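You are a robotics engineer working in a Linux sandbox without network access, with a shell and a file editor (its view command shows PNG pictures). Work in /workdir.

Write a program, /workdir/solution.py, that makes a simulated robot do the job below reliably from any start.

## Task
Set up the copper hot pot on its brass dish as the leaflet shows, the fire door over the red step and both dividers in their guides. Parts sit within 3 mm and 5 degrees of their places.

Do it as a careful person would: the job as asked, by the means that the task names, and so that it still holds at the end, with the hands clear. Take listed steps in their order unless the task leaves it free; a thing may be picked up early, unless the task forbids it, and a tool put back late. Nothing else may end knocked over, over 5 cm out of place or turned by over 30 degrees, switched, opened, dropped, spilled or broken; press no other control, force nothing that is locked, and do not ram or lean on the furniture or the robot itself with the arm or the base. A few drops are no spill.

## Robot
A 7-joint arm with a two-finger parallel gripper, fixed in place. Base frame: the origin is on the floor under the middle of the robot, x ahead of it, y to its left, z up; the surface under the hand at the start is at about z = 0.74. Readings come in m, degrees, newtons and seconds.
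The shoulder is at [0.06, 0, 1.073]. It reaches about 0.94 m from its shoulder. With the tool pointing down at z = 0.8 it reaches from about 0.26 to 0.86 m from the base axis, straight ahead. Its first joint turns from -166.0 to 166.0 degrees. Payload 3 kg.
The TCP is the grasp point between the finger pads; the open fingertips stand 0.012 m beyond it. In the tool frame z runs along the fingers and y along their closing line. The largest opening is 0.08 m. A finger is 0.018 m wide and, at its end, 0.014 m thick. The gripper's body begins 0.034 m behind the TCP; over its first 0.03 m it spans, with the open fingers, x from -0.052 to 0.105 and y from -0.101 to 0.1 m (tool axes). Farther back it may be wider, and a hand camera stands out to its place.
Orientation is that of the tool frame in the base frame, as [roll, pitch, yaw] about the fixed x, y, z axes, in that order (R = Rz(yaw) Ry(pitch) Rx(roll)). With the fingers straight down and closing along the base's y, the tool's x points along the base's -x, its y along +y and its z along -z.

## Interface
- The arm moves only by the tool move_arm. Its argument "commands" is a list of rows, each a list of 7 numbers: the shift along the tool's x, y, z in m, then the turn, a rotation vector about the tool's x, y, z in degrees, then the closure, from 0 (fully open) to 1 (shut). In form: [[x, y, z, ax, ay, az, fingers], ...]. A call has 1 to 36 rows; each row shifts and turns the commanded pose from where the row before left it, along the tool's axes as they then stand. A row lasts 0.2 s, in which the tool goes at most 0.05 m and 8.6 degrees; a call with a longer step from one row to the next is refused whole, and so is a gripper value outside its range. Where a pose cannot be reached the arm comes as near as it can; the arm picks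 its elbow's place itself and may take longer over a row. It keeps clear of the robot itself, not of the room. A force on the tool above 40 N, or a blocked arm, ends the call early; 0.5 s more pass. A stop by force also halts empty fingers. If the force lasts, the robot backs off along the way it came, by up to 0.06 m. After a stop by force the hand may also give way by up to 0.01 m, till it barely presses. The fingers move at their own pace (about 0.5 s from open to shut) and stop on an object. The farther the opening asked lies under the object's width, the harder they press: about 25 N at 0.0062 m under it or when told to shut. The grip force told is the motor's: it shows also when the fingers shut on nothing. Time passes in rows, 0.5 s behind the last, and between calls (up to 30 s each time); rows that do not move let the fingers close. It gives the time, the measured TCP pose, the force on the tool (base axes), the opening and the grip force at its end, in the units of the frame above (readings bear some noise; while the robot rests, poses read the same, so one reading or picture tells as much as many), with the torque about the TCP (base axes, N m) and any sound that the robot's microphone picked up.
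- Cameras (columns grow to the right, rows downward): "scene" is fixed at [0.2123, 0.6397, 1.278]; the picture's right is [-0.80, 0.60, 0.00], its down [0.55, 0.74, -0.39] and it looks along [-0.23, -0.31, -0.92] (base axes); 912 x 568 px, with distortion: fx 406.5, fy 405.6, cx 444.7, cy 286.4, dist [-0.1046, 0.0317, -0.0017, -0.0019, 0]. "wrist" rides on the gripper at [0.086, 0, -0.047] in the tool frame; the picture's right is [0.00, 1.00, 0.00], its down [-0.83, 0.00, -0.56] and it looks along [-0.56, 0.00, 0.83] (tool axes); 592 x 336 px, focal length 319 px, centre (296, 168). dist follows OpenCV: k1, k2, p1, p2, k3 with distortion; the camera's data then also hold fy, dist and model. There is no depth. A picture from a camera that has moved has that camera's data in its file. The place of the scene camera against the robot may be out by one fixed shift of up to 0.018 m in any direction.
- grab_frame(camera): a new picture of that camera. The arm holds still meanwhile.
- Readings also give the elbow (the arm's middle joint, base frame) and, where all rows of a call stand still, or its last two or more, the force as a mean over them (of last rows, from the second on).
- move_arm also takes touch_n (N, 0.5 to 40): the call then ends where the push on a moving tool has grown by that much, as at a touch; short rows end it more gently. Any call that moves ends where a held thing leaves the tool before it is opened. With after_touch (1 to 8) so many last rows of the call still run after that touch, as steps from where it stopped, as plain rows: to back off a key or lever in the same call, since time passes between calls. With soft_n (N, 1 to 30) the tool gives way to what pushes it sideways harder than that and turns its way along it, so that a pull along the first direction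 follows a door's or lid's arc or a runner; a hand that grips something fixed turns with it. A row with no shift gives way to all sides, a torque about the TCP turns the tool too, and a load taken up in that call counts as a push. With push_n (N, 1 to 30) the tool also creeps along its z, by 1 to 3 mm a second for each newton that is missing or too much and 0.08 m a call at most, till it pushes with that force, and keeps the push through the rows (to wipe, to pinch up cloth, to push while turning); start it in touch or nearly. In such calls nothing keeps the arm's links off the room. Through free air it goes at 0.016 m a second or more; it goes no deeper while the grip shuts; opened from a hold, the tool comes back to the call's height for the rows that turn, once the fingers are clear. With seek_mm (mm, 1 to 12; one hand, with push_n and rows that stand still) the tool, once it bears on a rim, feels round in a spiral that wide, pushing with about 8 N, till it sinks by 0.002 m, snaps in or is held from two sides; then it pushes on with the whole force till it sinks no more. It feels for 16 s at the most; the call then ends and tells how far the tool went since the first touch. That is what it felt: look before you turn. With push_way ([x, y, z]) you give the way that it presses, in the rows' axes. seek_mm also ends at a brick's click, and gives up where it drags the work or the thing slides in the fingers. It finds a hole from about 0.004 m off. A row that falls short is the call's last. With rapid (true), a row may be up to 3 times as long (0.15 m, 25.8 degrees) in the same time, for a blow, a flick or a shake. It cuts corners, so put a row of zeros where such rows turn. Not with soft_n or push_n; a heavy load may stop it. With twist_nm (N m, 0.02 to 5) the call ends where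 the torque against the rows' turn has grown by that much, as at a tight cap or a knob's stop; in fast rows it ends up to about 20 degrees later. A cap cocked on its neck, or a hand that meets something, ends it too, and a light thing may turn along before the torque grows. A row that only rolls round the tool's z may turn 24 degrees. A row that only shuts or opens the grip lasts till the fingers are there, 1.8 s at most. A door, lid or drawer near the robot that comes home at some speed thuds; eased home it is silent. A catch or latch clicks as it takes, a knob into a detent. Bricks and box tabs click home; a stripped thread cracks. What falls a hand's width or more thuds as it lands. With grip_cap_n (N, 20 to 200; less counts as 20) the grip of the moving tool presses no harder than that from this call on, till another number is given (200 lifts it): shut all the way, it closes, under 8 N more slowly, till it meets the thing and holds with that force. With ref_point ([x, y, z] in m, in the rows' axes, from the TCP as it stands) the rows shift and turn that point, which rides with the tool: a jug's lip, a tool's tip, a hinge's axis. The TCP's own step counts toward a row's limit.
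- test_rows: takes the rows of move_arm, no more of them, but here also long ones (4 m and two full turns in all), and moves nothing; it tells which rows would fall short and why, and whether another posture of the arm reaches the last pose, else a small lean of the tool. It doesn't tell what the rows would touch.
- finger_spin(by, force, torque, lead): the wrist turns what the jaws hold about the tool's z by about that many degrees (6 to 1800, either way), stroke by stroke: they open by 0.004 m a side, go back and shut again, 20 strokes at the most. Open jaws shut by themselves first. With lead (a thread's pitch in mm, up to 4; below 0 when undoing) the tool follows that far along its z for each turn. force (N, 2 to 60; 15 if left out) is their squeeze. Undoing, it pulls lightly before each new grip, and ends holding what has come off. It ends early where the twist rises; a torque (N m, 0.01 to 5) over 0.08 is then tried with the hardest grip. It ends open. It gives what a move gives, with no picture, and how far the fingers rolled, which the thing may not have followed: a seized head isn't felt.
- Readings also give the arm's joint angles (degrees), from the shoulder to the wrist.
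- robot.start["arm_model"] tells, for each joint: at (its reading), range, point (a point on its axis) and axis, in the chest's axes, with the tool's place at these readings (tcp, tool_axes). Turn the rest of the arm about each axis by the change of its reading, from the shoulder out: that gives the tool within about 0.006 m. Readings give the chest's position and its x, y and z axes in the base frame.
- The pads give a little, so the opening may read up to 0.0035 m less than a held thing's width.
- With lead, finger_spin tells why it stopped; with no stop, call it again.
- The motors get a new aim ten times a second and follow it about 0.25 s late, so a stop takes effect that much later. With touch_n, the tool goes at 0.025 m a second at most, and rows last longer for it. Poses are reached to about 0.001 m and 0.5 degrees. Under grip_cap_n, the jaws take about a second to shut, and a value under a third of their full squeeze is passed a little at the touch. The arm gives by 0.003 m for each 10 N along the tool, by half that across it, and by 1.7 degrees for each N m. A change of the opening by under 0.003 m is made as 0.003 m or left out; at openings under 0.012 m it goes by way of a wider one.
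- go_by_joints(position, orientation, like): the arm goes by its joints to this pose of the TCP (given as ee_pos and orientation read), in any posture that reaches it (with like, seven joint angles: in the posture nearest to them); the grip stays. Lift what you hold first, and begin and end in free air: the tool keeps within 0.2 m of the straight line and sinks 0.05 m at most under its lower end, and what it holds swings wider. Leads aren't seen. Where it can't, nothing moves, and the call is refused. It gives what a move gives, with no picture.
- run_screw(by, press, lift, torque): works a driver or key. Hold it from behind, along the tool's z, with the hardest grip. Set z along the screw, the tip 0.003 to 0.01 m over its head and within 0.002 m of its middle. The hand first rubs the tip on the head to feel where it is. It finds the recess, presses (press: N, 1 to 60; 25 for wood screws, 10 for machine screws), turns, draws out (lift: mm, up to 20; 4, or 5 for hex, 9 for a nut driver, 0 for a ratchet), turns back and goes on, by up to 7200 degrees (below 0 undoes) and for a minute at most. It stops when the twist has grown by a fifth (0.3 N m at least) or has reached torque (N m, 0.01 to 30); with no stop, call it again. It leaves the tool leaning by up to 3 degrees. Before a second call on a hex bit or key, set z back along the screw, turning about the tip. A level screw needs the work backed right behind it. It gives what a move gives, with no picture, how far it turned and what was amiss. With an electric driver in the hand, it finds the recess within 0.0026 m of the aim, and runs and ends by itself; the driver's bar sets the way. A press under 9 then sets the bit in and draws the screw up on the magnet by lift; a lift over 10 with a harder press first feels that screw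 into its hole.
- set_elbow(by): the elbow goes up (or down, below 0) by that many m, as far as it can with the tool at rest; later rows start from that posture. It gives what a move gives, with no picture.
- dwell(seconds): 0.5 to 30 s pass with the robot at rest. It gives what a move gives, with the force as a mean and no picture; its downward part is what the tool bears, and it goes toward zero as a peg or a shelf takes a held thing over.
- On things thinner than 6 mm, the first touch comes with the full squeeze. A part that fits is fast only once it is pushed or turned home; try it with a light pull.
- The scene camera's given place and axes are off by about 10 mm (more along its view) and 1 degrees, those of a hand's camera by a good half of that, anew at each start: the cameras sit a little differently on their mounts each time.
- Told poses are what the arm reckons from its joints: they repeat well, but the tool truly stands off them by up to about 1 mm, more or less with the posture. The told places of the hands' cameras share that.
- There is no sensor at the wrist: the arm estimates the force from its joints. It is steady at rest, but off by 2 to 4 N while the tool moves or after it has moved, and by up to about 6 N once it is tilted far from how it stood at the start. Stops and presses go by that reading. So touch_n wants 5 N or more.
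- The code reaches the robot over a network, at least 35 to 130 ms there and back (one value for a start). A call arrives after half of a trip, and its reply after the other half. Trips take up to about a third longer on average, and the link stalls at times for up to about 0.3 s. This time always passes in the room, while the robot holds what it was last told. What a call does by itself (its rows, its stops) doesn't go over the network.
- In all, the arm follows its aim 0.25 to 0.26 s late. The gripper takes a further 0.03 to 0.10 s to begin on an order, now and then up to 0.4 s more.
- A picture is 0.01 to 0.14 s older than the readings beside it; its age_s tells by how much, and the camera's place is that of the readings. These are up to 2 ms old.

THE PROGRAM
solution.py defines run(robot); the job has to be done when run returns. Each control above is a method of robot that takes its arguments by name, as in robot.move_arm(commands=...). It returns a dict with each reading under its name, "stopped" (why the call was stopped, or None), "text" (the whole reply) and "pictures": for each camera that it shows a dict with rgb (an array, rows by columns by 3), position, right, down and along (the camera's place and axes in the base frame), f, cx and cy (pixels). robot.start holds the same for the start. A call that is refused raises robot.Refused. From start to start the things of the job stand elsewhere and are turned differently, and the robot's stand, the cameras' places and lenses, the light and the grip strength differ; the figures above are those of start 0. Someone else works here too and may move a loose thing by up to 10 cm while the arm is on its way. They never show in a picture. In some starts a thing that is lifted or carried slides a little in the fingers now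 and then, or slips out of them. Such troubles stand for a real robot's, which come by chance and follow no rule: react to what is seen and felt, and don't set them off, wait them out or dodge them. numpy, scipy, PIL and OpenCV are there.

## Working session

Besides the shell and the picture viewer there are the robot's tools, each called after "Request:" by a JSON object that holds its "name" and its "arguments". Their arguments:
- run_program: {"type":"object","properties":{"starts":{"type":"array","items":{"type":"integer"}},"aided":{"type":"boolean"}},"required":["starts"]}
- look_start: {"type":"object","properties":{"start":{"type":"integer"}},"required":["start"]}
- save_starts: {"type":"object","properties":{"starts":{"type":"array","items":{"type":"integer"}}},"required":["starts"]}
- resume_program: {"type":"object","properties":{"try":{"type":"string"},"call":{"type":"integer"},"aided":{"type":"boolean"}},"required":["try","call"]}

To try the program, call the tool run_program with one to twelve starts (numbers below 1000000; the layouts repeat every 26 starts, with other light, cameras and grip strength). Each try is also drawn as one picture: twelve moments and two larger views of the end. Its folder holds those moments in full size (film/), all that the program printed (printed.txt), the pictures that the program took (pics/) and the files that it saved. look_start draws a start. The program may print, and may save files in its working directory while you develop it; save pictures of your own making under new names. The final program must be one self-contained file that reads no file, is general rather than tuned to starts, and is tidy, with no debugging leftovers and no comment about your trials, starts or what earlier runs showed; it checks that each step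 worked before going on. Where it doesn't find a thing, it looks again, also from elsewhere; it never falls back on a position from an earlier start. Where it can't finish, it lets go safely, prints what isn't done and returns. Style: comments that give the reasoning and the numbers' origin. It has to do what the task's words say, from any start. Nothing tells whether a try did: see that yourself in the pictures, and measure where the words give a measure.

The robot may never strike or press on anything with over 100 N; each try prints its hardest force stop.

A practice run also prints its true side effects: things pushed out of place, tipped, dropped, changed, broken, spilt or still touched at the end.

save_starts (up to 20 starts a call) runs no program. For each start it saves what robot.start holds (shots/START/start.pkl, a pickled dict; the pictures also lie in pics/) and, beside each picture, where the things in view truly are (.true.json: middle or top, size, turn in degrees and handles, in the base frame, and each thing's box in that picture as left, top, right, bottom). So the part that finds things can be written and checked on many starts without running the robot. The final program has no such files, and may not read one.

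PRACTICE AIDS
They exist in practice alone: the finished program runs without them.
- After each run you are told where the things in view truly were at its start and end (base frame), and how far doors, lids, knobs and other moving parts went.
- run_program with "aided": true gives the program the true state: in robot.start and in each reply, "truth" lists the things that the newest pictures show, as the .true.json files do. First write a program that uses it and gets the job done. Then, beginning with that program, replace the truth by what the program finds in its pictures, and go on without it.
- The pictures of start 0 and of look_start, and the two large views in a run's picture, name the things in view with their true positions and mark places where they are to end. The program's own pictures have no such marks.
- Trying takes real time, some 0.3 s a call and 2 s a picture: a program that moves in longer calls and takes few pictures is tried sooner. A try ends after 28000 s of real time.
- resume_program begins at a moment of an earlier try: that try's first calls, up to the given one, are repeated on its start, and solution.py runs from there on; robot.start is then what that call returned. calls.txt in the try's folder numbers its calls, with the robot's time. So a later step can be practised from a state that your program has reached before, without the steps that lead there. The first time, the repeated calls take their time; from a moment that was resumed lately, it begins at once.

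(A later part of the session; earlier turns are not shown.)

```bash
cd /workdir && cat src/a_geometry.py src/b_shapes.py
```

```text
import itertools

import cv2
import numpy as np
from scipy.spatial.transform import Rotation

MM = 0.001
UP = np.array([0.0, 0.0, 1.0])


# ---------------------------------------------------------------- geometry

def turn(axis, degrees):
    """The rotation matrix for a turn about a unit axis."""
    return Rotation.from_rotvec(np.asarray(axis, float) * np.radians(degrees)).as_matrix()


def unit(v):
    return v / (np.linalg.norm(v, axis=-1, keepdims=True) + 1e-12)


def level(degrees):
    """The level unit vector that points toward this heading."""
    return np.array([np.cos(np.radians(degrees)), np.sin(np.radians(degrees)), 0.0])


def heading_of(v):
    return float(np.degrees(np.arctan2(v[1], v[0])))


def wrap(degrees, period=360.0):
    return (degrees + period / 2) % period - period / 2


def angle_between(a, b):
    return float(np.degrees(np.arccos(np.clip(np.dot(unit(a), unit(b)), -1, 1))))


def swing(a, b):
    """The shortest rotation that takes direction a to direction b."""
    axis = np.cross(a, b)
    if np.linalg.norm(axis) < 1e-9:
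        axis = np.cross(a, [0.6, 0.8, 0.0])
    return turn(unit(axis), angle_between(a, b))


def lattice(*ranges):
    """All points with their x, y, z taken from the three lists."""
    return np.array(list(itertools.product(*ranges)), float)


class Pose:
    """A frame: its origin p and its axes, the columns of R."""

    def __init__(self, p=(0, 0, 0), R=np.eye(3)):
        self.p, self.R = np.array(p, float), np.array(R, float)

    def __call__(self, points):
        return np.asarray(points) @ self.R.T + self.p

    def __mul__(self, other):
        return Pose(self(other.p), self.R @ other.R)

    def local(self, points):
        return (points - self.p) @ self.R

    def inverse(self):
        return Pose(-self.p @ self.R, self.R.T)

    def shifted(self, by):
        return Pose(self.p + by, self.R)

    def turned(self, R, pivot):
        return Pose(pivot + R @ (self.p - pivot), R @ self.R)

    @property
    def axis(self):
        return self.R[:, 2]

    @property
    def tilt(self):
        return angle_between(self.axis, UP)

    @property
    def yaw(self):
        return heading_of(swing(self.axis, UP) @ self.R[:, 0])


def upright(p, yaw):
    return Pose(p, turn(UP, yaw))


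# ---------------------------------------------------------------- the parts
# Each part has its origin in the middle of its foot and z up. The figures are
# mm, measured on the parts. An edge is an array of rows [point, direction].

SPACING = 3.0   # mm between the sample points of an edge


def line(*corners):
    """The edge that runs straight from corner to corner."""
    rows = []
    for a, b in zip(np.array(corners[:-1], float), np.array(corners[1:], float)):
        n = max(1, round(np.linalg.norm(b - a) / SPACING))
        rows += [[(a + (b - a) * (i + 0.5) / n) * MM, unit(b - a)] for i in range(n)]
    return np.array(rows)


def polar(r, degrees, z):
    return r * level(degrees) + z * UP


def arc(r, z, start=0.0, end=360.0):
    """An edge round the axis. Big circles need no more than 90 points."""
    n = max(2, round(min(np.radians(r) / SPACING, 0.25) * (end - start)))
    angles = start + (np.arange(n) + 0.5) * (end - start) / n
    return np.array([[polar(r, a, z) * MM, level(a + 90)] for a in angles])


def both_sides(edge):
    """An edge together with its twin half a turn round the axis."""
    return np.concatenate([edge, edge * [-1, -1, 1]])


def rings(*circles):
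    return np.concatenate([arc(r, z) for r, z in circles])


class Shape:
    """What a part looks like and the room that it takes.

    edges: where the picture changes sharply. skin: for each colour, places that show it.
    keys, key_skin: those of them that tell how the part is turned.
    period: the turn after which it looks the same, 0 for a round part.
    fittings: blocks that stand out from it, as (size, middle of the foot).
    """

    def __init__(self, name, hull, edges=None, skin=None, keys=None, key_skin=None, period=0,
                 fittings=()):
        self.name, self.hull, self.period = name, hull, period
        self.edges, self.skin = edges, skin or {}
        self.fittings = [(Box(name, size), Pose(np.array(at) * MM)) for size, at in fittings]
        self.keys, self.key_skin = keys, key_skin or {}
        self.radius = np.hypot(hull[:, 0], hull[:, 1]).max()
        self.height = hull[:, 2].max()
        self.middle = UP * self.height / 2
        self.span = np.hypot(self.radius, self.height / 2)   # of a ball that holds it

    def distance(self, points):
        """How far points (own frame) are from the part; below 0 inside it."""
        raise NotImplementedError

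    def limbs(self, eye):
        """The edges where a curved wall turns out of the sight of this eye."""
        return np.empty((0, 2, 3))

    def hides(self, points, eye):
        """Which of the points (own frame) the part hides from the eye."""
        toward = unit(eye - points)
        nearest = ((self.middle - points) * toward).sum(axis=1)
        along = np.maximum(nearest - self.span, 1.5 * MM)[:, None] + np.arange(0, 2 * min(self.span, 0.11), 1.5 * MM)
        return self.distance(points[:, None] + toward[:, None] * along[..., None]).min(axis=1) < -0.6 * MM


class Turned(Shape):
    """A part that is its section, a counter-clockwise polygon of (r, z), spun round z."""

    CELL, BORDER = 0.25, 40.0   # mm: grain and margin of the table of distances

    def __init__(self, name, section, **looks):
        self.section = np.array(section, float)
        hull = [arc(r, z)[::3, 0] for r, z in section if r > 0]
        super().__init__(name, np.concatenate(hull), **looks)
        cells = (self.section + [0, self.BORDER]) / self.CELL
        size = (cells.max(axis=0) + self.BORDER / self.CELL).astype(int)
        solid = np.zeros(size[::-1], np.uint8)
        cv2.fillPoly(solid, [np.round(cells).astype(np.int32)], 1)
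        outside, inside = (cv2.distanceTransform(m, cv2.DIST_L2, 5) for m in (1 - solid, solid))
        self.table = (outside - np.maximum(inside - 1, 0)) * self.CELL * MM

    def distance(self, points):
        cell = self.CELL * MM
        i = np.hypot(points[..., 0], points[..., 1]) / cell + 0.5
        j = (points[..., 2] + self.BORDER * MM) / cell + 0.5
        rows, columns = self.table.shape
        return self.table[np.clip(j.astype(int), 0, rows - 1),
                          np.minimum(i.astype(int), columns - 1)]

    def limbs(self, eye):
        out, height, toward = np.hypot(eye[0], eye[1]) / MM, eye[2] / MM, heading_of(eye)
        found = [super().limbs(eye)]
        for (r0, z0), (r1, z1) in zip(self.section, self.section[1:]):
            if z1 - z0 > 3.5:   # an outer wall that is long enough to be seen
                cosine = (r0 + (r1 - r0) / (z1 - z0) * (height - z0)) / max(out, 1e-6)
                if abs(cosine) < 1:
                    for a in toward + np.degrees(np.arccos(cosine)) * np.array([-1, 1]):
                        found.append(line(polar(r0, a, z0), polar(r1, a, z1)))
        return np.concatenate(found)


class Box(Shape):
    """A part that is a plain block of this size."""

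    def __init__(self, name, size, **looks):
        self.half = np.array(size) * MM / 2
        hull = lattice(*[np.linspace(-h, h, min(int(h / 0.004), 5) + 2) for h in self.half])
        super().__init__(name, hull + UP * self.half[2], **looks)

    def distance(self, points):
        beyond = np.abs(points - self.middle) - self.half
        return np.linalg.norm(np.maximum(beyond, 0), axis=-1) + np.minimum(beyond.max(axis=-1), 0)


# The board's front edge, toward -y, is the robot's side. Two racks on it hold the dividers.
BOARD = Box(
    'bamboo board', (740, 340, 12),
    edges=line((-370, -170, 12), (370, -170, 12), (370, 170, 12), (-370, 170, 12), (-370, -170, 12))[::3],
    fittings=[((12, 36, 12), (x, -115, 12)) for x in (230, 310)])
RACKS = [place for _, place in BOARD.fittings]

DISH = Turned(
    'brass dish',
    [(0, 0), (73, 0), (85, 12), (85, 14), (82, 14), (72, 4), (50, 4), (50, 10), (49, 12),
     (47, 12), (47, 4), (28, 4), (28, 8), (26, 8), (25, 4), (0, 4)],
    edges=rings((85, 14), (82, 14), (72, 4), (47, 12), (26, 8)),
    skin={'brass': rings((78, 10), (37, 4), (12, 4))},
    keys=np.concatenate([
        line((-13, -50, 17), (13, -50, 17)), line((-13, -66, 17), (13, -66, 17)),
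        line((-17, -50, 13), (-17, -66, 13)), line((17, -50, 13), (17, -66, 13))]),
    key_skin={'red': np.concatenate([line((-15, y, 16), (15, y, 16)) for y in (-53, -58, -63)])},
    period=360, fittings=[((34, 16, 13), (0, -58, 4))])

HOLDER = Turned(
    'fuel holder',
    [(0, 0), (24, 0), (24, 21), (23, 22), (21, 22), (20.5, 20), (20.5, 3), (0, 3)],
    edges=rings((24, 0), (23.7, 21), (21, 22), (20.5, 3)),
    skin={'steel': rings((22, 22), (14, 3), (14, 0))})

BLOCK = Turned(
    'fuel block',
    [(0, 0), (17, 0), (18.5, 1.5), (18.5, 26.5), (17, 28), (0, 28)],
    edges=rings((18.2, 1), (18.2, 27)),
    skin={'pink': rings((13, 0), (18.5, 7), (18.5, 21), (13, 28))})

BURNER = Turned(
    'burner ring',
    [(25, 0), (28, 0), (28, 23), (25, 26), (11.5, 26), (11.5, 22), (22, 22), (22, 8), (25, 8)],
    edges=rings((28, 0), (28, 23), (25, 26), (11.5, 26), (25, 0)),
    skin={'black': rings((28, 6), (28, 18), (21, 26), (18, 22))})

# The fire door, 46 degrees wide and 41 high, faces -y. The pot's keys go into two
# notches on the x axis, 16 degrees wide and 8 deep.
DOOR = [(-113, 0), (-113, 30), (-110, 36), (-102, 40.5), (-90, 41), (-78, 40.5), (-70, 36),
        (-67, 30), (-67, 0)]
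STAND = Turned(
    'fire stand',
    [(51.7, 0), (55.3, 0), (55.3, 62), (51.7, 62)],
    edges=rings((51.7, 62), (55.3, 62), (55.3, 0), (51.7, 0)),
    skin={'copper': rings((55.3, 55), (51.7, 50), (55.3, 14), (51.7, 14))},
    keys=np.concatenate(
        [line(*[polar(r, a, z) for a, z in DOOR]) for r in (51.7, 55.3)]
        + [both_sides(line(*[polar(r, a, z) for a, z in ((-8, 62), (-8, 54), (8, 54), (8, 62))]))
           for r in (51.7, 55.3)]
        + [both_sides(line(polar(51.7, a, 62), polar(55.3, a, 62))) for a in (-8, 8)]),
    key_skin={'not copper': np.concatenate(
        [arc(r, z, -108, -72) for r in (51.7, 55.3) for z in (8, 20, 32)])},
    period=360)

# The handles lie on the x axis, the guides for the dividers on the y axis.
POT = Turned(
    'copper pot',
    [(47, 0), (50, 0), (50, 8), (72, 8), (83, 20), (88, 61), (97, 61), (97, 64), (86, 64),
     (81, 22), (71, 12), (28, 12), (25, 50), (21, 80), (20.5, 102), (18.3, 102), (18.3, 80),
     (25, 8), (47, 8)],
    edges=rings((97, 64), (86, 64), (20.5, 102), (18.3, 102)),
    skin={'steel': rings((91, 64), (50, 12)), 'copper': rings((21, 90), (24, 60))},
    keys=both_sides(np.concatenate(
        [line((x, -11, 52), (x, 11, 52)) for x in (110, 115)]
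        + [line((x, y0, 50), (x, y1, 50)) for x in (-4, 4) for y0, y1 in ((27, 35), (73, 83))])),
    key_skin={'brass': both_sides(line((98, -18, 52), (107, -18, 52), (112.5, -12, 52),
                                       (112.5, 12, 52), (107, 18, 52), (98, 18, 52)))},
    period=180,
    fittings=[((10, 10, 38), (0, y, 12)) for y in (-78, -31, 31, 78)]
    + [((28, 44, 8), (x, 0, 48)) for x in (-102, 102)])

DIVIDER = Box(
    'broth divider', (3, 50, 44),
    edges=np.concatenate([line((x, -25, 0), (x, -25, 44), (x, 25, 44), (x, 25, 0), (x, -25, 0))
                          for x in (-1.5, 1.5)]),
    skin={'steel': line((0, -25, 44), (0, 25, 44))},
    period=180)

LID = Turned(
    'ring lid',
    [(81, 0), (84, 0), (84, 6), (92, 6), (92, 7.5), (26, 27), (26, 36), (22, 36), (22, 24),
     (81, 6)],
    edges=rings((92, 7.5), (62.5, 16.5), (57, 18), (26, 36), (22, 36)),
    skin={'copper': rings((78, 11.7), (42, 22.3))})

FLUE = Turned(
    'flue pipe',
    [(13, 0), (15, 0), (16.5, 2), (16.5, 10), (21.3, 10), (21.3, 14), (19.7, 17), (18.3, 59),
     (20, 60), (20, 63), (16, 63), (16, 20), (13, 10)],
    edges=rings((20, 63), (16, 63), (21.3, 10), (15.5, 0.5), (13, 0)),
    skin={'copper': rings((18.6, 52), (19, 38), (19.5, 24))})

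CAP = Turned(
    'damper cap',
    [(0, 0), (13, 0), (14.5, 2), (14.5, 7), (21, 7), (21, 8.5), (6, 14), (8, 16), (8, 26),
     (5.5, 29), (0, 29)],
    edges=rings((21, 8), (13.5, 0.5), (7.5, 15), (7.7, 26.5), (5.5, 29)),
    skin={'brass': rings((17, 10), (12, 11.9), (18, 7), (9, 0)), 'dark': rings((8, 21), (3, 29))})
```

```bash
cd /workdir && cat src/c_vision.py
```

```text
# ---------------------------------------------------------------- pictures

# The hand camera in the tool frame, from the robot's data sheet.
CAMERA = Pose([0.086, 0, -0.047], np.column_stack(
    [[0, 1, 0], unit(np.array([-0.827, 0, -0.563])), unit(np.array([-0.563, 0, 0.827]))]))
DIRECTIONS = 8   # into so many the directions of edges are sorted
CHANCE = 0.3     # what an edge scores, out of 1, where the picture tells nothing


def step(x, low, high):
    """Runs from 0 at low to 1 at high."""
    return np.clip((x - low) / (high - low), 0, 1)


class Optics:
    """What all pictures of the hand camera share: its slip on the mount, and the light."""

    def __init__(self):
        self.slip = Pose()
        self.wood = None   # the board's redness and yellowness in this light


class View:
    """One picture of the hand camera."""

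    def __init__(self, picture, opening, optics):
        axes = np.column_stack([picture[k] for k in ('right', 'down', 'along')])
        self.told = Pose(picture['position'], Rotation.from_matrix(axes).as_matrix())
        self.tool = self.told * CAMERA.inverse()
        self.optics, self.opening = optics, opening
        self.f, self.centre = picture['f'], np.array([picture['cx'], picture['cy']]) - 0.5
        self.rgb = np.asarray(picture['rgb'], np.float32)
        self.lab = cv2.GaussianBlur(cv2.cvtColor(self.rgb / 255, cv2.COLOR_RGB2Lab), (0, 0), 0.6)
        self.open = self.beside_fingers()
        self.maps = {}
        self.blockers = []   # (shape, pose) of things that may stand in the way

    @property
    def camera(self):
        return self.told * self.optics.slip

    def project(self, points):
        q = self.camera.local(points)
        return q[..., :2] / np.maximum(q[..., 2:], 0.01) * self.f + self.centre

    def beside_fingers(self):
        """The pixels that the fingers leave free, less a margin."""
        free = np.ones(self.rgb.shape[:2], np.uint8)
        gap = self.opening / 2
        finger = np.concatenate([lattice([-0.01, 0.01], [gap - 0.001, gap + 0.016], [0.0135]),
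                                 lattice([-0.012, 0.012], [gap - 0.001, gap + 0.027], [-0.02])])
        for side in (-1, 1):
            outline = self.project(self.tool(finger * [1, side, 1])).astype(np.int32)
            cv2.fillConvexPoly(free, cv2.convexHull(outline), 0)
        return cv2.erode(free, np.ones((7, 7)), borderValue=0) > 0

    def cells(self, pixels):
        """Row and column of pixels; those outside the picture land on its closed border."""
        rows, columns = self.open.shape
        return (np.clip(pixels[..., 1] + 0.5, 0, rows - 1).astype(int),
                np.clip(pixels[..., 0] + 0.5, 0, columns - 1).astype(int))

    def tints(self):
        """Redness, yellowness and brightness as logarithms, so that light only shifts them."""
        r, g, b = np.log(cv2.blur(self.rgb, (3, 3)) + 4).transpose(2, 0, 1)
        return r - g, g - b, g

    def wood_tint(self):
        """The commonest tint among those that bamboo has under ordinary light."""
        red, yellow, _ = self.tints()
        counts, reds, yellows = np.histogram2d(red.ravel(), yellow.ravel(), (26, 40),
                                               ((0.05, 0.31), (0.19, 0.59)))
        counts = cv2.GaussianBlur(counts, (0, 0), 2)
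        i, j = np.unravel_index(counts.argmax(), counts.shape)
        return counts.max(), (reds[i] + 0.005, yellows[j] + 0.005)

    def colour(self, name):
        """How well each pixel shows a colour, from -1 to 1. Tints count from the board's."""
        if name not in self.maps:
            red, yellow, bright = self.tints()
            red, yellow = red - self.optics.wood[0], yellow - self.optics.wood[1]
            wood = (np.abs(red) < 0.05) & (np.abs(yellow) < 0.1)
            bright = bright - np.median(bright[wood] if wood.mean() > 0.03 else bright)
            grey = step(red, 0.0, -0.08) * step(yellow, -0.08, -0.2)
            copper = step(red, 0.08, 0.2) * step(yellow, -0.2, -0.08)
            for key, fit in {
                    'pink': step(red, -0.06, 0.04) * step(red, 0.65, 0.5) * step(yellow, -0.2, -0.35),
                    'red': step(red, 0.3, 0.5) * step(yellow, -0.05, -0.2),
                    'brass': step(red, 0.3, 0.18) * step(yellow - red, 0.08, 0.2) * step(red, -0.2, -0.1),
                    'black': step(bright, -0.3, -0.55) * np.maximum(grey, step(bright, -1.0, -1.4)),
                    'dark': step(bright, -0.1, -0.45),
                    'steel': grey * step(bright, -0.7, -0.3),
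                    'copper': copper, 'not copper': 1 - copper}.items():
                self.maps[key] = np.where(self.open, 2 * fit - 1, 0).astype(np.float32)
        return self.maps[name]

    def edge_map(self, slack):
        """For each direction, how surely an edge runs within slack pixels, less the chance."""
        if slack not in self.maps:
            gx, gy = (cv2.Sobel(self.lab, cv2.CV_32F, *d, scale=0.125) for d in ((1, 0), (0, 1)))
            xx, xy, yy = (gx * gx).sum(2), (gx * gy).sum(2), (gy * gy).sum(2)
            layers = []
            for a in np.arange(DIRECTIONS) * np.pi / DIRECTIONS:
                c, s = np.float32(np.cos(a)), np.float32(np.sin(a))
                across = c * c * xx + 2 * c * s * xy + s * s * yy
                # The grain is under 1 Lab unit a pixel, faint true edges are about 3.
                sure = np.maximum(3 * across - 2 * (xx + yy), 0) / (xx + yy + 5)
                sure = cv2.dilate(sure, cv2.getStructuringElement(cv2.MORPH_ELLIPSE, (slack | 1,) * 2))
                layers.append(np.where(self.open, cv2.GaussianBlur(sure, (0, 0), 0.3 + slack / 3) - CHANCE, 0))
            self.maps[slack] = np.array(layers, np.float32)
        return self.maps[slack]

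    def in_sight(self, shape, pose, edge):
        """The rows of an edge that neither the part itself nor a blocker hides."""
        eye = self.camera.p
        edge = edge[~shape.hides(edge[:, 0], pose.local(eye))]
        middle = pose(shape.middle)
        for other, place in self.blockers:
            aside = np.cross(place(other.middle) - eye, unit(middle - eye))
            if len(edge) and np.linalg.norm(aside) < other.span + shape.span:
                edge = edge[~other.hides(place.local(pose(edge[:, 0])), place.local(eye))]
        return edge

    def trace(self, shape, pose, keyed):
        """The part's edges in sight: their points, their pixels and their normals there."""
        edge = [shape.edges, shape.limbs(pose.local(self.camera.p))]
        if keyed and shape.keys is not None:
            edge.append(shape.keys)
        edge = self.in_sight(shape, pose, np.concatenate(edge))
        pixels = self.project(pose(edge[:, 0]))
        along = unit(self.project(pose(edge[:, 0] + MM * edge[:, 1])) - pixels)
        return edge[:, 0], pixels, along[:, ::-1] * [1, -1]

    def patches(self, shape, pose, keyed):
        """For each colour, the points (base frame) of the part in sight that should show it."""
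        for name, edge in [*shape.skin.items(), *(shape.key_skin.items() if keyed else ())]:
            yield name, pose(self.in_sight(shape, pose, edge)[:, 0])

    def scores(self, shape, pose, shifts, slack, keyed=False):
        """How well the picture shows the part at the pose, for each of many shifts."""
        camera = self.camera
        shifts = (shifts @ camera.R).astype(np.float32)

        def cells(points):
            q = camera.local(points).astype(np.float32)[:, None] + shifts
            return self.cells(q[..., :2] * (self.f / np.maximum(q[..., 2:], 0.01)) + self.centre.astype(np.float32))

        points, _, normals = self.trace(shape, pose, keyed)
        layer = np.round(np.arctan2(normals[:, 1], normals[:, 0]) / np.pi * DIRECTIONS).astype(int)
        size = self.f / max(camera.local(pose(shape.middle))[2], 0.05)
        every = 2 if len(shifts) > 1 else 1
        total = self.edge_map(int(np.clip(round(slack * size), 1, 9)))[
            (layer[::every, None] % DIRECTIONS, *cells(pose(points[::every])))].sum(axis=0)
        for name, patch in self.patches(shape, pose, keyed):
            total += 0.4 * self.colour(name)[cells(patch[::every])].sum(axis=0)
        return total * every

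    def nearest_edges(self, pixels, normals, reach):
        """How far along its normal each pixel is from an edge, and how clear that edge is."""
        offsets = np.arange(-reach - 1, reach + 1.01, 0.5)
        where = (pixels[:, None] + normals[:, None] * offsets[:, None]).astype(np.float32)
        run = cv2.remap(self.lab, where[..., 0], where[..., 1], cv2.INTER_CUBIC,
                        borderMode=cv2.BORDER_REPLICATE)
        slope = np.linalg.norm(run[:, 2:] - run[:, :-2], axis=2)
        before, here, after = slope[:, :-2], slope[:, 1:-1], slope[:, 2:]
        clear = np.where((here >= before) & (here > after), here ** 2 / (here ** 2 + 6), 0)
        offsets = offsets[2:-2] + 0.25 * (before - after) / np.minimum(before - 2 * here + after, -1e-6)
        best = (clear * np.exp(-np.minimum((offsets / reach) ** 2, 9))).argmax(axis=1)
        rows = np.arange(len(pixels))
        clear = clear[rows, best] * self.open[self.cells(pixels)]
        return np.where(clear > 0, offsets[rows, best], 0), clear


# ---------------------------------------------------------------- fitting parts to pictures

FREE = (0.02, 0.02, 0.02, 20, 20, 20)   # how far a pose may be off: x, y, z in m, turns in degrees
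NEAR = (0.003, 0.003, 0.003, 3, 3, 3)
FLAT = (0.02, 0.02, 1e-5, 1e-3, 1e-3, 20)


def refine(shape, pose, views, doubt=FREE, axes=np.eye(3), keyed=True, reaches=(4, 3, 2, 1.5, 1.5),
           firsts=None):
    """Slide the part's edges onto those of the pictures, by Gauss-Newton steps.

    doubt holds the pose near its start, along the given axes. With firsts, the poses that
    fit each view by itself, the camera's slip on its mount is solved for as well.
    """
    unknowns = 12 if firsts else 6
    spread = np.array([*doubt, 0.01, 0.01, 0.01, 1, 1, 1])[:unknowns]
    spread = spread * np.tile([1, 1, 1, *np.radians([1, 1, 1])], 2)[:unknowns]
    moved = np.zeros(unknowns)
    for i, reach in enumerate(reaches):
        normal, right = np.diag(spread ** -2), -moved / spread ** 2
        pivot = pose(shape.middle)
        for k, view in enumerate(views):
            if not firsts or i > 0:
                points, pixels, normals = view.trace(shape, pose, keyed)
            else:
                points, pixels, normals = view.trace(shape, firsts[k], keyed)
            if len(points) == 0:
                continue
            offsets, clear = view.nearest_edges(pixels, normals, reach)
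            # Edges far off their fellows are another thing's: Cauchy weights. Neighbouring
            # points share their errors, so each counts as good to 1.5 pixels only.
            weights = clear / (1 + (offsets / (reach / 3)) ** 2) / 1.5 ** 2
            camera, world = view.camera, pose(points)
            offsets = offsets + ((pixels - view.project(world)) * normals).sum(axis=1)
            q = camera.local(world)
            depth = np.maximum(q[:, 2:], 0.01)
            pull = np.hstack([normals, -(normals * q[:, :2] / depth).sum(1, keepdims=True)]) * view.f / depth
            push = pull @ camera.R.T
            rows = np.hstack([push @ axes, np.cross(world - pivot, push) @ axes,
                              -pull, -np.cross(q, pull)])[:, :unknowns]
            normal += rows.T @ (rows * weights[:, None])
            right += rows.T @ (offsets * weights)
        change = np.linalg.solve(normal, right)
        moved += change
        pose = pose.turned(Rotation.from_rotvec(axes @ change[3:6]).as_matrix(), pivot)
        pose = pose.shifted(axes @ change[:3])
        if firsts:
            views[0].optics.slip *= Pose(change[6:9], Rotation.from_rotvec(change[9:]).as_matrix())
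    return pose


class Match:
    """A pose and how well the pictures bear it out.

    score ranks the poses of one part. edges and colour, from 0 to 1, are the shares of the
    part's edges and skin that are found. count is the number of its edge points that are in
    the pictures, and seen their share.
    """

    def __init__(self, shape, pose, views, keyed=True):
        self.pose, hits, tints, total = pose, [np.empty(0)], [np.empty(0)], 1
        for view in views:
            _, pixels, normals = view.trace(shape, pose, keyed)
            if len(pixels):
                offsets, clear = view.nearest_edges(pixels, normals, 1.5)
                hits.append((clear * np.exp(-(offsets / 1.0) ** 2))[view.open[view.cells(pixels)]])
                total += len(pixels)
            for name, patch in view.patches(shape, pose, keyed):
                cells = view.cells(view.project(patch))
                tints.append(view.colour(name)[cells][view.open[cells]])
        hits, tints = np.concatenate(hits), np.concatenate(tints)
        self.score = (hits - CHANCE).sum() + 0.4 * tints.sum()
        self.edges = hits.sum() / max(len(hits), 1)
        self.colour = 0.5 + tints.sum() / max(2 * len(tints), 1)
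        self.count, self.seen = len(hits), len(hits) / total


def best_yaw(shape, pose, views, span=None):
    """Turn the part about its own axis to where its keys show best."""
    span = span or shape.period / 2
    poses = [pose * upright((0, 0, 0), a) for a in np.arange(-span, span, 2.0)]
    return max(poses, key=lambda p: sum(v.scores(shape, p, np.zeros((1, 3)), 2 * MM, True)[0] for v in views))


def best_shift(shape, pose, views, shifts, slack):
    scores = sum(view.scores(shape, pose, shifts, slack) for view in views)
    return scores.max(), pose.shifted(shifts[scores.argmax()])


def search(shape, views, starts, shifts, slack, doubt=FREE, axes=np.eye(3), keep=4):
    """Try each start at each shift, refine the best few and give the best Match."""
    tried = sorted((best_shift(shape, start, views, shifts, slack) for start in starts),
                   key=lambda t: -t[0])
    # A rim has two edges close together, and refining may catch the wrong one of them.
    # So a second search on a fine grid looks for a better hold nearby.
    fine = lattice(*[np.arange(-4, 5) * 0.8 * MM if d > MM else [0] for d in doubt[:3]]) @ axes.T
    poses = []
    for _, pose in tried[:keep]:
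        poses.append(refine(shape, pose, views, doubt, axes, keyed=False))
        _, pose = best_shift(shape, pose, views, fine, 0.8 * MM)
        poses.append(refine(shape, pose, views, doubt, axes, keyed=False, reaches=(2, 2, 1.5, 1.5)))
    return max((Match(shape, pose, views, keyed=False) for pose in poses), key=lambda m: m.score)


def peaks(points, values, apart, count):
    """The points with the highest values that lie at least so far apart."""
    values, found = values.copy(), []
    while len(found) < count and values.max() > -np.inf:
        found.append(points[values.argmax()])
        values[np.linalg.norm(points - found[-1], axis=1) < apart] = -np.inf
    return found


def spots(shape, views, places):
    """For each place, how much more of the part's colour is there than round about."""
    colour, size = next(iter(shape.skin)), max(shape.radius, shape.height / 2)
    inner, outer = ([r * size * level(a) for r in radii for a in range(0, 360, 30)]
                    for radii in ((0.35, 0.7), (1.9,)))
    total, count = np.zeros(len(places)), np.full(len(places), 0.5)
    for view in views:
        here, around = (view.colour(colour)[view.cells(view.project(places[:, None] + ring))].mean(axis=1)
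                        for ring in (inner, outer))
        seen = view.open[view.cells(view.project(places))]
        total += (here - 0.7 * around) * seen
        count += seen
    return total / count


def cloud(span, pitch, rise=0.0):
    """Shifts on a grid within a level circle, and up and down by rise."""
    across, up = (np.arange(-(s // pitch), s // pitch + 1) * pitch for s in (span, rise))
    shifts = lattice(across, across, up)
    return shifts[np.hypot(shifts[:, 0], shifts[:, 1]) <= span + 1e-9]


def leanings(shape, middle, tilts, yaw=0.0):
    """Poses with the same middle, tilted by these angles toward all sides."""
    poses = []
    for tilt in tilts:
        sides = 1 if tilt in (0, 180) else 8 if tilt < 20 else 16
        for a in np.arange(sides) * 360 / sides:
            R = turn(level(a), tilt) @ turn(UP, yaw)
            poses.append(Pose(middle - R @ shape.middle, R))
    return poses
```

```bash
cd /workdir && cat src/d_arm.py
```

```text
# ---------------------------------------------------------------- the arm

SHOULDER = np.array([0.06, 0.0, 1.073])
STRETCH = 0.713        # upper arm and forearm reach 0.719 m; the rest keeps the elbow bent
FOLD = 0.27            # so near to the shoulder the wrist comes with the elbow 15 degrees off its stop
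BEARINGS = (-100, 190)  # the last joint allows -119 to 209 degrees; the elbow takes a share
WIDE = 0.08            # the largest opening


class Trouble(Exception):
    """A step went wrong in a way that a fresh look and another try may mend."""


class Slipped(Trouble):
    """The part is no longer between the fingers."""


def pointing_down(heading):
    """The tool's axes with the fingers straight down and the camera facing the heading."""
    return np.column_stack([-level(heading), level(heading + 90), -UP])


def azimuth(p):
    return heading_of(p - SHOULDER)


def split(tool):
    """A tool's turn as its lean off the vertical (a rotation vector) and its bearing.

    The bearing is the camera's heading less the arm's, which is what the last joint sets.
    """
    lean = swing(-UP, tool.axis)
    heading = heading_of(-lean.T @ tool.R[:, 0])
    middle = np.mean(BEARINGS)
    return Rotation.from_matrix(lean).as_rotvec(), middle + wrap(heading - azimuth(tool.p) - middle)


def posture(tool):
    """With the elbow up: the wrist's centre, the forearm's direction and the side it comes from.

    By arm_model the wrist is 0.207 m behind the TCP and 0.088 m off its axis, upper arm and
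    forearm span 0.327 and 0.393 m, and the forearm's axis is 12 degrees steeper than its span.
    """
    back = tool.p - 0.207 * tool.axis
    forearm = back - SHOULDER
    for _ in range(3):
        side = unit(tool.axis * (forearm @ tool.axis) - forearm)
        wrist = back + 0.088 * side
        out = np.linalg.norm(wrist - SHOULDER)
        dip = np.degrees(np.arccos(min((0.393 ** 2 + out ** 2 - 0.327 ** 2) / (2 * 0.393 * out), 1))) + 12
        forearm = turn(level(azimuth(wrist) + 90), dip) @ unit(wrist - SHOULDER)
    return wrist, forearm, side


def overreach(tool):
    return np.linalg.norm(posture(tool)[0] - SHOULDER) - STRETCH


def reachable(tool):
    """Whether the arm gets there with the elbow up and the wrist bent its usual way."""
    wrist, forearm, side = posture(tool)
    twist = -heading_of(side @ tool.R)
    return (FOLD < np.linalg.norm(wrist - SHOULDER) < STRETCH and angle_between(forearm, tool.axis) > 12
            and side @ level(azimuth(wrist)) < -0.2 and BEARINGS[0] <= split(tool)[1] <= BEARINGS[1]
            and abs(wrap(twist + np.mean(BEARINGS))) < 155)


def drawn_in(tool):
    """The same pose, moved toward the shoulder if the arm would be overstretched."""
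    excess = max(overreach(tool) - 0.003, 0)
    return tool.shifted(-excess * level(azimuth(tool.p)))


def between(a, b, stride):
    """Poses on the way from a to b, turning the way round that the last joint allows."""
    (lean_a, bearing_a), (lean_b, bearing_b) = split(a), split(b)
    start, end = azimuth(a.p) + bearing_a, azimuth(b.p) + bearing_b
    degrees = abs(end - start) + np.degrees(np.linalg.norm(lean_b - lean_a))
    # A row may turn 8.6 degrees; slow rows turn less.
    n = int(max(np.linalg.norm(b.p - a.p) / stride, degrees / min(7.5, 300 * stride))) + 1
    return [Pose(a.p + s * (b.p - a.p),
                 Rotation.from_rotvec(lean_a + s * (lean_b - lean_a)).as_matrix()
                 @ pointing_down(start + s * (end - start))) for s in np.arange(1, n + 1) / n]


def hand_points(opening):
    """Points on the outside of fingers, gripper and wrist in the tool frame."""
    gap = opening / 2 / MM
    finger = np.concatenate([lattice([-9, 0, 9], [gap, gap + thick / 2, gap + thick], [z]) for z, thick
                             in ((12, 14), (6, 14), (0, 15), (-8, 17), (-16, 20), (-25, 24))])
    across = np.linspace(-101, 101, 21)
    return MM * np.concatenate([
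        finger, finger * [1, -1, 1],
        lattice([-18, 0, 18], across, [-34]), lattice([-24, 24], across, [-48, -70, -95]),
        lattice([-30, -41, -52], [-18, 0, 18], [-45, -78]),                  # the box on its back
        [[x, y, z] for x, z in ((40, -70), (55, -70), (70, -63), (85, -54), (101, -45), (115, -70))
         for y in (-20, 0, 20)],                                             # the hand camera
        [polar(r, a, z) for r, z in ((55, -110), (55, -150), (60, -200)) for a in range(0, 360, 30)]])


class Arm:
    """Moves the tool through poses of the base frame and watches over what it holds."""

    def __init__(self, robot):
        self.robot, self.reading = robot, robot.start
        self.opening = WIDE   # the one asked
        self.held = None      # the width of what is held

    @property
    def tool(self):
        return Pose(self.reading['ee_pos'],
                    Rotation.from_euler('xyz', self.reading['orientation'], degrees=True).as_matrix())

    @property
    def width(self):
        return self.reading['grip_width']

    def rows(self, goals, stride):
        rows, at = [], self.tool
        for goal in goals:
            for pose in between(at, goal, stride):
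                change = at.inverse() * pose
                spin = Rotation.from_matrix(change.R).as_rotvec(degrees=True)
                rows.append([*change.p.tolist(), *spin.tolist(), 1 - self.opening / WIDE])
                at = pose
        return rows

    def send(self, rows, **options):
        """Run rows and tell whether they were stopped."""
        for i in range(0, len(rows), 36):
            self.reading = self.robot.move_arm(commands=rows[i:i + 36], **options)
            # Empty fingers shut: the width falls by at least half.
            if self.held and self.width < self.held / 2:
                self.held = None
                raise Slipped('it slipped out of the fingers')
            if self.reading['stopped']:
                return True
        return False

    def move(self, *goals, stride=0.04):
        """Go through free air. A still row at the end lets the arm settle."""
        rows = self.rows(goals, stride)
        if self.send(rows + [[0.0] * 6 + rows[-1][6:]]):
            raise Trouble('a move was stopped: ' + self.reading['stopped'])
        if np.linalg.norm(self.tool.p - goals[-1].p) > 0.01:
            raise Trouble('the arm fell short of its goal')

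    def feel(self, goal, stride, newtons, near):
        """Go slowly till something is touched, and tell how far short of the goal that is.

        The force reading wanders by 4 N, so a stop that is not near the goal is tried again:
        a true obstacle stops the tool at the same place.
        """
        short = np.inf
        while True:
            touched = self.send(self.rows([goal], stride), touch_n=newtons)
            before, short = short, np.linalg.norm(self.tool.p - goal.p)
            if not touched or short < near or short > before - 1.5 * MM:
                return short

    def set_fingers(self, opening):
        self.opening, self.held = opening, None
        self.send([[0.0] * 6 + [1 - opening / WIDE]])

    def untangle(self):
        """Bring the arm back to its usual posture if it has swung its elbow or wrist round."""
        joints = self.reading['joint angles']
        if abs(joints[2]) > 75 or abs(joints[4]) > 100:
            heading = azimuth(self.tool.p)
            self.send(self.rows([self.tool.shifted(UP * (1.0 - self.tool.p[2]))], 0.02))
            self.reading = self.robot.go_by_joints(
                position=(SHOULDER + 0.5 * level(heading)).tolist(), orientation=[180, 0, wrap(heading + 180)],
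                like=[heading, -5, 0, 125, 0, 60, 0])
```

```bash
cd /workdir && sed -n 1,300p src/e_job.py
```

```text
# ---------------------------------------------------------------- the leaflet

class Part:
    """A part and its place in the leaflet. Lengths are given in mm.

    base, seat: the part that it goes on, and where its foot then is in that part's frame.
    entry: how far over its seat it may first touch. fall: how far it may drop into its seat
    where the hand cannot go all the way. width, tip: its width where it is held, and how
    near to its foot the fingertips come.
    """

    def __init__(self, shape, base=None, seat=(0, 0, 0), entry=0, fall=0, width=0, tip=0):
        self.shape, self.name, self.base = shape, shape.name, base
        self.seat = Pose(np.array(seat) * MM)
        self.entry, self.fall, self.width, self.tip = entry * MM, fall * MM, width * MM, tip * MM
        # A part falls back on its foot from the tilt at which its middle is over the foot's
        # edge. Two thirds of that leave a margin.
        foot = np.hypot(*shape.hull[shape.hull[:, 2] < MM, :2].T).min() if shape is DIVIDER else shape.section[1][0] * MM
        self.rights = int(np.degrees(np.arctan2(foot, shape.height / 2)) * 2 / 3)
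        self.pose = None      # where it is, as far as is known
        self.last = None      # where its middle was when it went missing
        self.placed = False

    @property
    def middle(self):
        return self.pose(self.shape.middle)

    @property
    def opening(self):
        """The opening to go round it with: 5 mm a side at least, 9 for the wide parts."""
        return min(self.width + (0.018 if self.width > 0.01 else 0.011), WIDE)

    def lose(self):
        self.last, self.pose, self.placed = self.middle, None, False

    def grips(self, leans):
        """The tool's poses, in the part's frame, in which it may be held."""
        if self.shape is STAND:
            # Too wide for the jaws: pinch its wall, 30 degrees or more away from the notches.
            holds = [(polar(0.0535, a, 0), a + side) for a in range(0, 360, 15)
                     if abs(wrap(a, 180)) >= 30 for side in (-90, 90)]
        elif self.shape is DIVIDER:
            holds = [((0, y, 0), a) for a in (90, 270) for y in (0, -0.008, 0.008, -0.015, 0.015)]
        else:
            holds = [((0, 0, 0), a) for a in range(0, 360, 15)]
        # The tool may lean about its closing line. The fingertips stand 12 mm beyond the
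        # TCP and their corners 9 mm beside it.
        return [Pose(at + UP * (self.tip + np.abs(level(lean)) @ [0.012, 0.009, 0]),
                     pointing_down(heading) @ turn([0, 1, 0], lean))
                for at, heading in holds for lean in leans]

    def place(self):
        """Its seat on its base. Each seat has over 1 mm of play, and up to 0.7 mm of that
        goes toward the dish's axis, so that errors do not add up along the stack."""
        base, dish = self.base.pose, self.base
        while dish.base:
            dish = dish.base
        back = (dish.pose.p - base.p) * [1, 1, 0]
        back = back * min(1, 0.7 * MM / (np.linalg.norm(back) + 1e-9))
        yaw = dish.pose.yaw + wrap(base.yaw - dish.pose.yaw, 180) * bool(self.base.shape.period)
        return upright(base.p + back, yaw) * self.seat

    def goals(self):
        """The poses in which it counts as seated."""
        return [self.place() * upright((0, 0, 0), a) for a in range(0, 360, self.shape.period or 15)]

    def seated(self):
        """Whether it is within the task's 3 mm and 5 degrees, less a margin for the measuring."""
        place, period = self.place(), self.shape.period
        off = np.linalg.norm(place.local(self.middle) - self.shape.middle)
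        turned = abs(wrap(self.pose.yaw - place.yaw, period)) if period else 0
        return off < 0.0028 and self.pose.tilt < 4.5 and turned < 4


def leaflet():
    """The parts in the order of the leaflet's steps."""
    dish = Part(DISH)
    holder = Part(HOLDER, dish, (0, 0, 4), entry=4, width=48, tip=10)
    block = Part(BLOCK, holder, (0, 0, 3.5), entry=19, fall=8, width=37, tip=17)
    burner = Part(BURNER, holder, (0, 0, 14), entry=17, width=56, tip=10)
    stand = Part(STAND, dish, (0, 0, 4), entry=13, width=4, tip=43)
    pot = Part(POT, stand, (0, 0, 54), entry=8, width=42, tip=81)
    near, far = (Part(DIVIDER, pot, (0, y, 12), entry=38, fall=22, width=3, tip=36) for y in (-54, 54))
    lid = Part(LID, pot, (0, 0, 58), entry=44, width=52, tip=28)
    flue = Part(FLUE, pot, (0, 0, 92), entry=10, width=38, tip=37)
    cap = Part(CAP, flue, (0, 0, 56), entry=7, width=16, tip=15)
    return [dish, holder, block, burner, stand, pot, near, far, lid, flue, cap]


def awkwardness(tool):
    """What a pose costs: leaning, and a last joint far from the middle of its range."""
    lean, bearing = split(tool)
    return np.degrees(np.linalg.norm(lean)) / 8 + (abs(bearing - 20) / 90) ** 2


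def believable(match):
    """A true fit finds most of the edges and colours; chance finds about a quarter of the edges."""
    return match.edges > 0.4 and match.colour > max(0.3, 1.45 - 2 * match.edges) and match.seen > 0.15


class Job:
    def __init__(self, robot):
        self.robot, self.arm, self.optics = robot, Arm(robot), Optics()
        self.parts = leaflet()
        self.dish = self.parts[0]
        self.board = None   # its pose; its foot is the table's top
        self.load = None    # the part in the hand, and its pose in the tool frame
        self.stale = False  # whether a part has gone from its place since the last search

    # ------------------------------------------------------------ room to move

    @property
    def floor(self):
        """The height of the board's top."""
        return self.board.p[2] + BOARD.height

    def things(self, but=None):
        """The shapes and poses of all that stands on the board, but for one part."""
        found = [(shape, self.board * place) for shape, place in BOARD.fittings]
        for part in self.parts:
            if part.pose and part is not but:
                found.append((part.shape, part.pose))
                found += [(shape, part.pose * place) for shape, place in part.shape.fittings]
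        return found

    def room(self, points, but=None):
        """How far the points are from the nearest thing, leaving out one part."""
        x, y, z = self.board.local(points).T
        # The table's top; the wall 0.15 m beyond the board's left end; the leaflet, which
        # stands 0.03 m behind the board's left half and leans back.
        gaps = [z.min(), x.min() + 0.52, np.maximum(0.2 + 0.3 * z - y, x - 0.1).min()]
        for shape, pose in [(BOARD, self.board)] + self.things(but):
            rough = np.linalg.norm(points - pose(shape.middle), axis=1) - shape.span
            near = rough < 0.03
            gaps.append(shape.distance(pose.local(points[near])).min() if near.any() else rough.min())
        return min(gaps)

    def hand_room(self, tool, opening, but=None):
        wrist = posture(tool)[0] + 0.065 * np.array([-UP, *[level(a) for a in range(0, 360, 90)]])
        return self.room(np.concatenate([tool(hand_points(opening)), wrist]), but)

    def lowest(self, tool):
        """The least height of the TCP at which hand and load pass over all things here."""
        points = hand_points(self.arm.held or WIDE)
        if self.load:
            points = np.concatenate([points, self.load[1](self.load[0].shape.hull)])
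        points = points @ tool.R.T + tool.p * [1, 1, 0]
        # The low parts, up to 29 mm, are passed over wherever someone may have put them.
        least = self.floor + 0.04 - points[:, 2].min()
        z = self.floor + 0.36
        while z > least:
            spare = self.room(points + z * UP) - 0.015
            if spare < 0.003:
                return z
            z -= spare
        return least

    def travel(self, goal):
        """Go to a pose over the things in between. A load is kept as low as they allow."""
        start = self.arm.tool
        way = [start] + between(start, goal, 0.025)
        need = np.array([self.lowest(pose) for pose in way])
        need = np.maximum(need, np.maximum(np.r_[need[1:], 0], np.r_[0, need[:-1]]))
        if not self.load:
            need = np.maximum(need, [pose.p[2] for pose in way])
        need[[0, -1]] = np.maximum(need[[0, -1]], [start.p[2], goal.p[2]])
        # No dipping between two high stretches.
        heights = np.minimum(np.maximum.accumulate(need), np.maximum.accumulate(need[::-1])[::-1])
        way = [drawn_in(Pose([*pose.p[:2], z], pose.R)) for pose, z in zip(way, heights)]
        self.arm.move(*way, goal, stride=0.03 if self.load else 0.045)

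    # ------------------------------------------------------------ looking

    def picture(self):
        return View(self.robot.grab_frame(camera='wrist')['pictures']['wrist'], self.arm.width, self.optics)

    def viewpoint(self, target, bearing, distance, pitch):
        """The tool's pose for looking at a point, tipped toward the robot where it is far."""
        R = pointing_down(azimuth(target) + bearing) @ turn([0, 1, 0], pitch - 56)
        tool = Pose(target - R @ CAMERA([0, 0, distance]), R)
        for _ in range(20):
            if overreach(tool) > -0.01:
                tool = tool.turned(turn(level(azimuth(target) + 90), -2), target)
        return tool

    def look(self, target, side, distance, pitch=56):
        """A picture of a point from a side, which counts from the board's far side."""
        bearing = np.clip(wrap(self.board.yaw + 90 - azimuth(target)) + side, BEARINGS[0] + 15, BEARINGS[1] - 15)
        self.arm.opening = WIDE
        tool = self.viewpoint(target, bearing, distance, pitch)
        while self.hand_room(tool, WIDE) < 0.03 and distance < 0.45:
            distance += 0.02
            tool = self.viewpoint(target, bearing, distance, pitch)
        self.travel(drawn_in(tool))
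        return self.picture()

    def find_dish(self):
        """Sweep round from high up till the dish shows, and guess the board from it."""
        start = self.arm.tool
        for swept in (0, -35, 35, -70, 70, -105, 105):
            heading = azimuth(start.p) + swept
            if abs(heading) > 130:
                continue
            self.arm.move(Pose([*self.arm.tool.p[:2], 1.08], self.arm.tool.R),
                          Pose([*(SHOULDER + 0.46 * level(heading))[:2], 1.08], pointing_down(heading)))
            view = self.picture()
            self.optics.wood = view.wood_tint()[1]
            # The table is at about 0.74 m, the board 12 mm thick.
            middle = [*(SHOULDER + 0.62 * level(heading))[:2], 0.752]
            places = cloud(0.42, 0.006) + middle
            scores = view.scores(DISH, Pose(), places, 0.006)
            for place in peaks(places, scores, 0.05, 3):
                match = search(DISH, [view], [Pose(place)], cloud(0.009, 0.003, 0.018), 0.003,
                               (0.02, 0.02, 0.02, 1, 1, 1))
                if believable(match) and match.seen > 0.7:
                    self.dish.pose = upright(match.pose.p, best_yaw(DISH, match.pose, [view]).yaw)
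                    self.board = self.dish.pose * Pose([0, -0.045, -BOARD.height])
                    return
        raise Trouble('the brass dish is nowhere to be seen')

    def calibrate(self):
        """Find the camera's slip on its mount from how the dish looks from all sides."""
        dish = self.dish
        views = [self.look(dish.middle, side, distance, pitch) for side, distance, pitch
                 in ((170, 0.25, 56), (90, 0.24, 72), (10, 0.2, 56), (0, 0.28, 42), (-75, 0.25, 56))[::-1]]
        self.optics.wood = max(view.wood_tint() for view in views)[1]
        loose = (0.02, 0.02, 0.02, 1, 1, 1)
        firsts = [search(DISH, [view], [dish.pose], cloud(0.03, 0.003, 0.018), 0.003, loose).pose
                  for view in views]
        firsts = [best_yaw(DISH, pose, [view]) for pose, view in zip(firsts, views)]
        pose = refine(DISH, upright(firsts[0].p, firsts[0].yaw), views, (0.03, 0.03, 0.03, 1e-3, 1e-3, 20),
                      reaches=(2, 4, 3, 2, 1.5, 1.5, 1.5), firsts=firsts)
        if min(Match(DISH, pose, [view]).edges for view in views) < 0.5:
            self.optics.slip = Pose()
            raise Trouble('the pictures of the dish do not agree')
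        dish.pose, dish.placed = pose, True
        self.board = pose * Pose([0, -0.045, -BOARD.height])

    def overview(self, side=0):
        """Three pictures that together show the whole board and the table round it."""
        order = sorted((-0.26, 0.26), key=lambda x: np.linalg.norm(self.board([x, 0, 0]) - self.arm.tool.p))
        return [self.look(self.board([x, -0.065, 0.03]), side, 0.38, 62) for x in (order[0], 0, order[1])]

    def survey(self):
        """Find the board's outline and all the parts, the big ones first."""
        views = self.overview()
        starts = [self.board * upright((0, 0, 0), a) for a in (0, -2, 2, -5, 5)]
        self.board = search(BOARD, views, starts, cloud(0.1, 0.004), 0.004, FLAT).pose
        for part, rack in zip((p for p in self.parts if p.shape is DIVIDER), RACKS):
            part.pose = self.board * rack
        for part in sorted(self.parts, key=lambda p: -p.shape.radius):
            if not part.pose:
                part.pose = self.spot(part, views)

    def aim(self, views, part):
        """Let the pictures allow for all that may hide this part."""
        for view in views:
            view.blockers = self.things(but=part)

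    def fit(self, part, views, middle, span):
        """The best Match of a part in any attitude, with its middle near the given point."""
        shape = part.shape
        self.aim(views, part)
        if shape is DIVIDER:
            starts = leanings(shape, middle, [0], self.board.yaw)
        elif shape.radius > 0.05:
            starts = leanings(shape, middle, [0, 6, 12])
        else:
            starts = leanings(shape, middle, [0, 14, 28, 90, 180] + [126] * (shape is CAP))
        match = search(shape, views, starts, cloud(span, 0.003, 0.009), 0.003)
        if shape.keys is not None:
            match = Match(shape, refine(shape, best_yaw(shape, match.pose, views), views), views)
        if part.pose:
            expected = Match(shape, refine(shape, part.pose, views, NEAR), views)
            match = max(match, expected, key=lambda m: m.score)
        # The block's ends look alike. One that lies has toppled off the board, top outward.
        if shape is BLOCK and match.pose.axis @ (UP + 0.5 * unit(middle - self.board.p)) < 0:
            match.pose *= Pose(shape.height * UP, turn([1, 0, 0], 180))
        return match

    def spot(self, part, views, near=None):
        """Where in these pictures a loose part is, or None."""
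        shape = part.shape
        places = self.board(lattice(np.arange(-0.5, 0.5, 0.006), np.arange(-0.24, 0.24, 0.006), [0.009]))
        if near is not None:
            places = places[np.linalg.norm((places - near)[:, :2], axis=1) < 0.14]
        for other in self.parts:
            if other.pose and other is not part and other.shape is not DIVIDER:
                places = places[np.linalg.norm((places - other.middle)[:, :2], axis=1) > other.shape.radius]
        if not len(places):
            return None
        if shape.radius > 0.05:
            for view in views:
                view.blockers = []
            values = sum(view.scores(shape, Pose(), places, 0.006) for view in views)
        else:
            values = spots(shape, views, places + shape.middle)
        matches = []
        for place in peaks(places, values, 0.03, 8):
            match = self.fit(part, views, place + shape.middle, 0.015)
```

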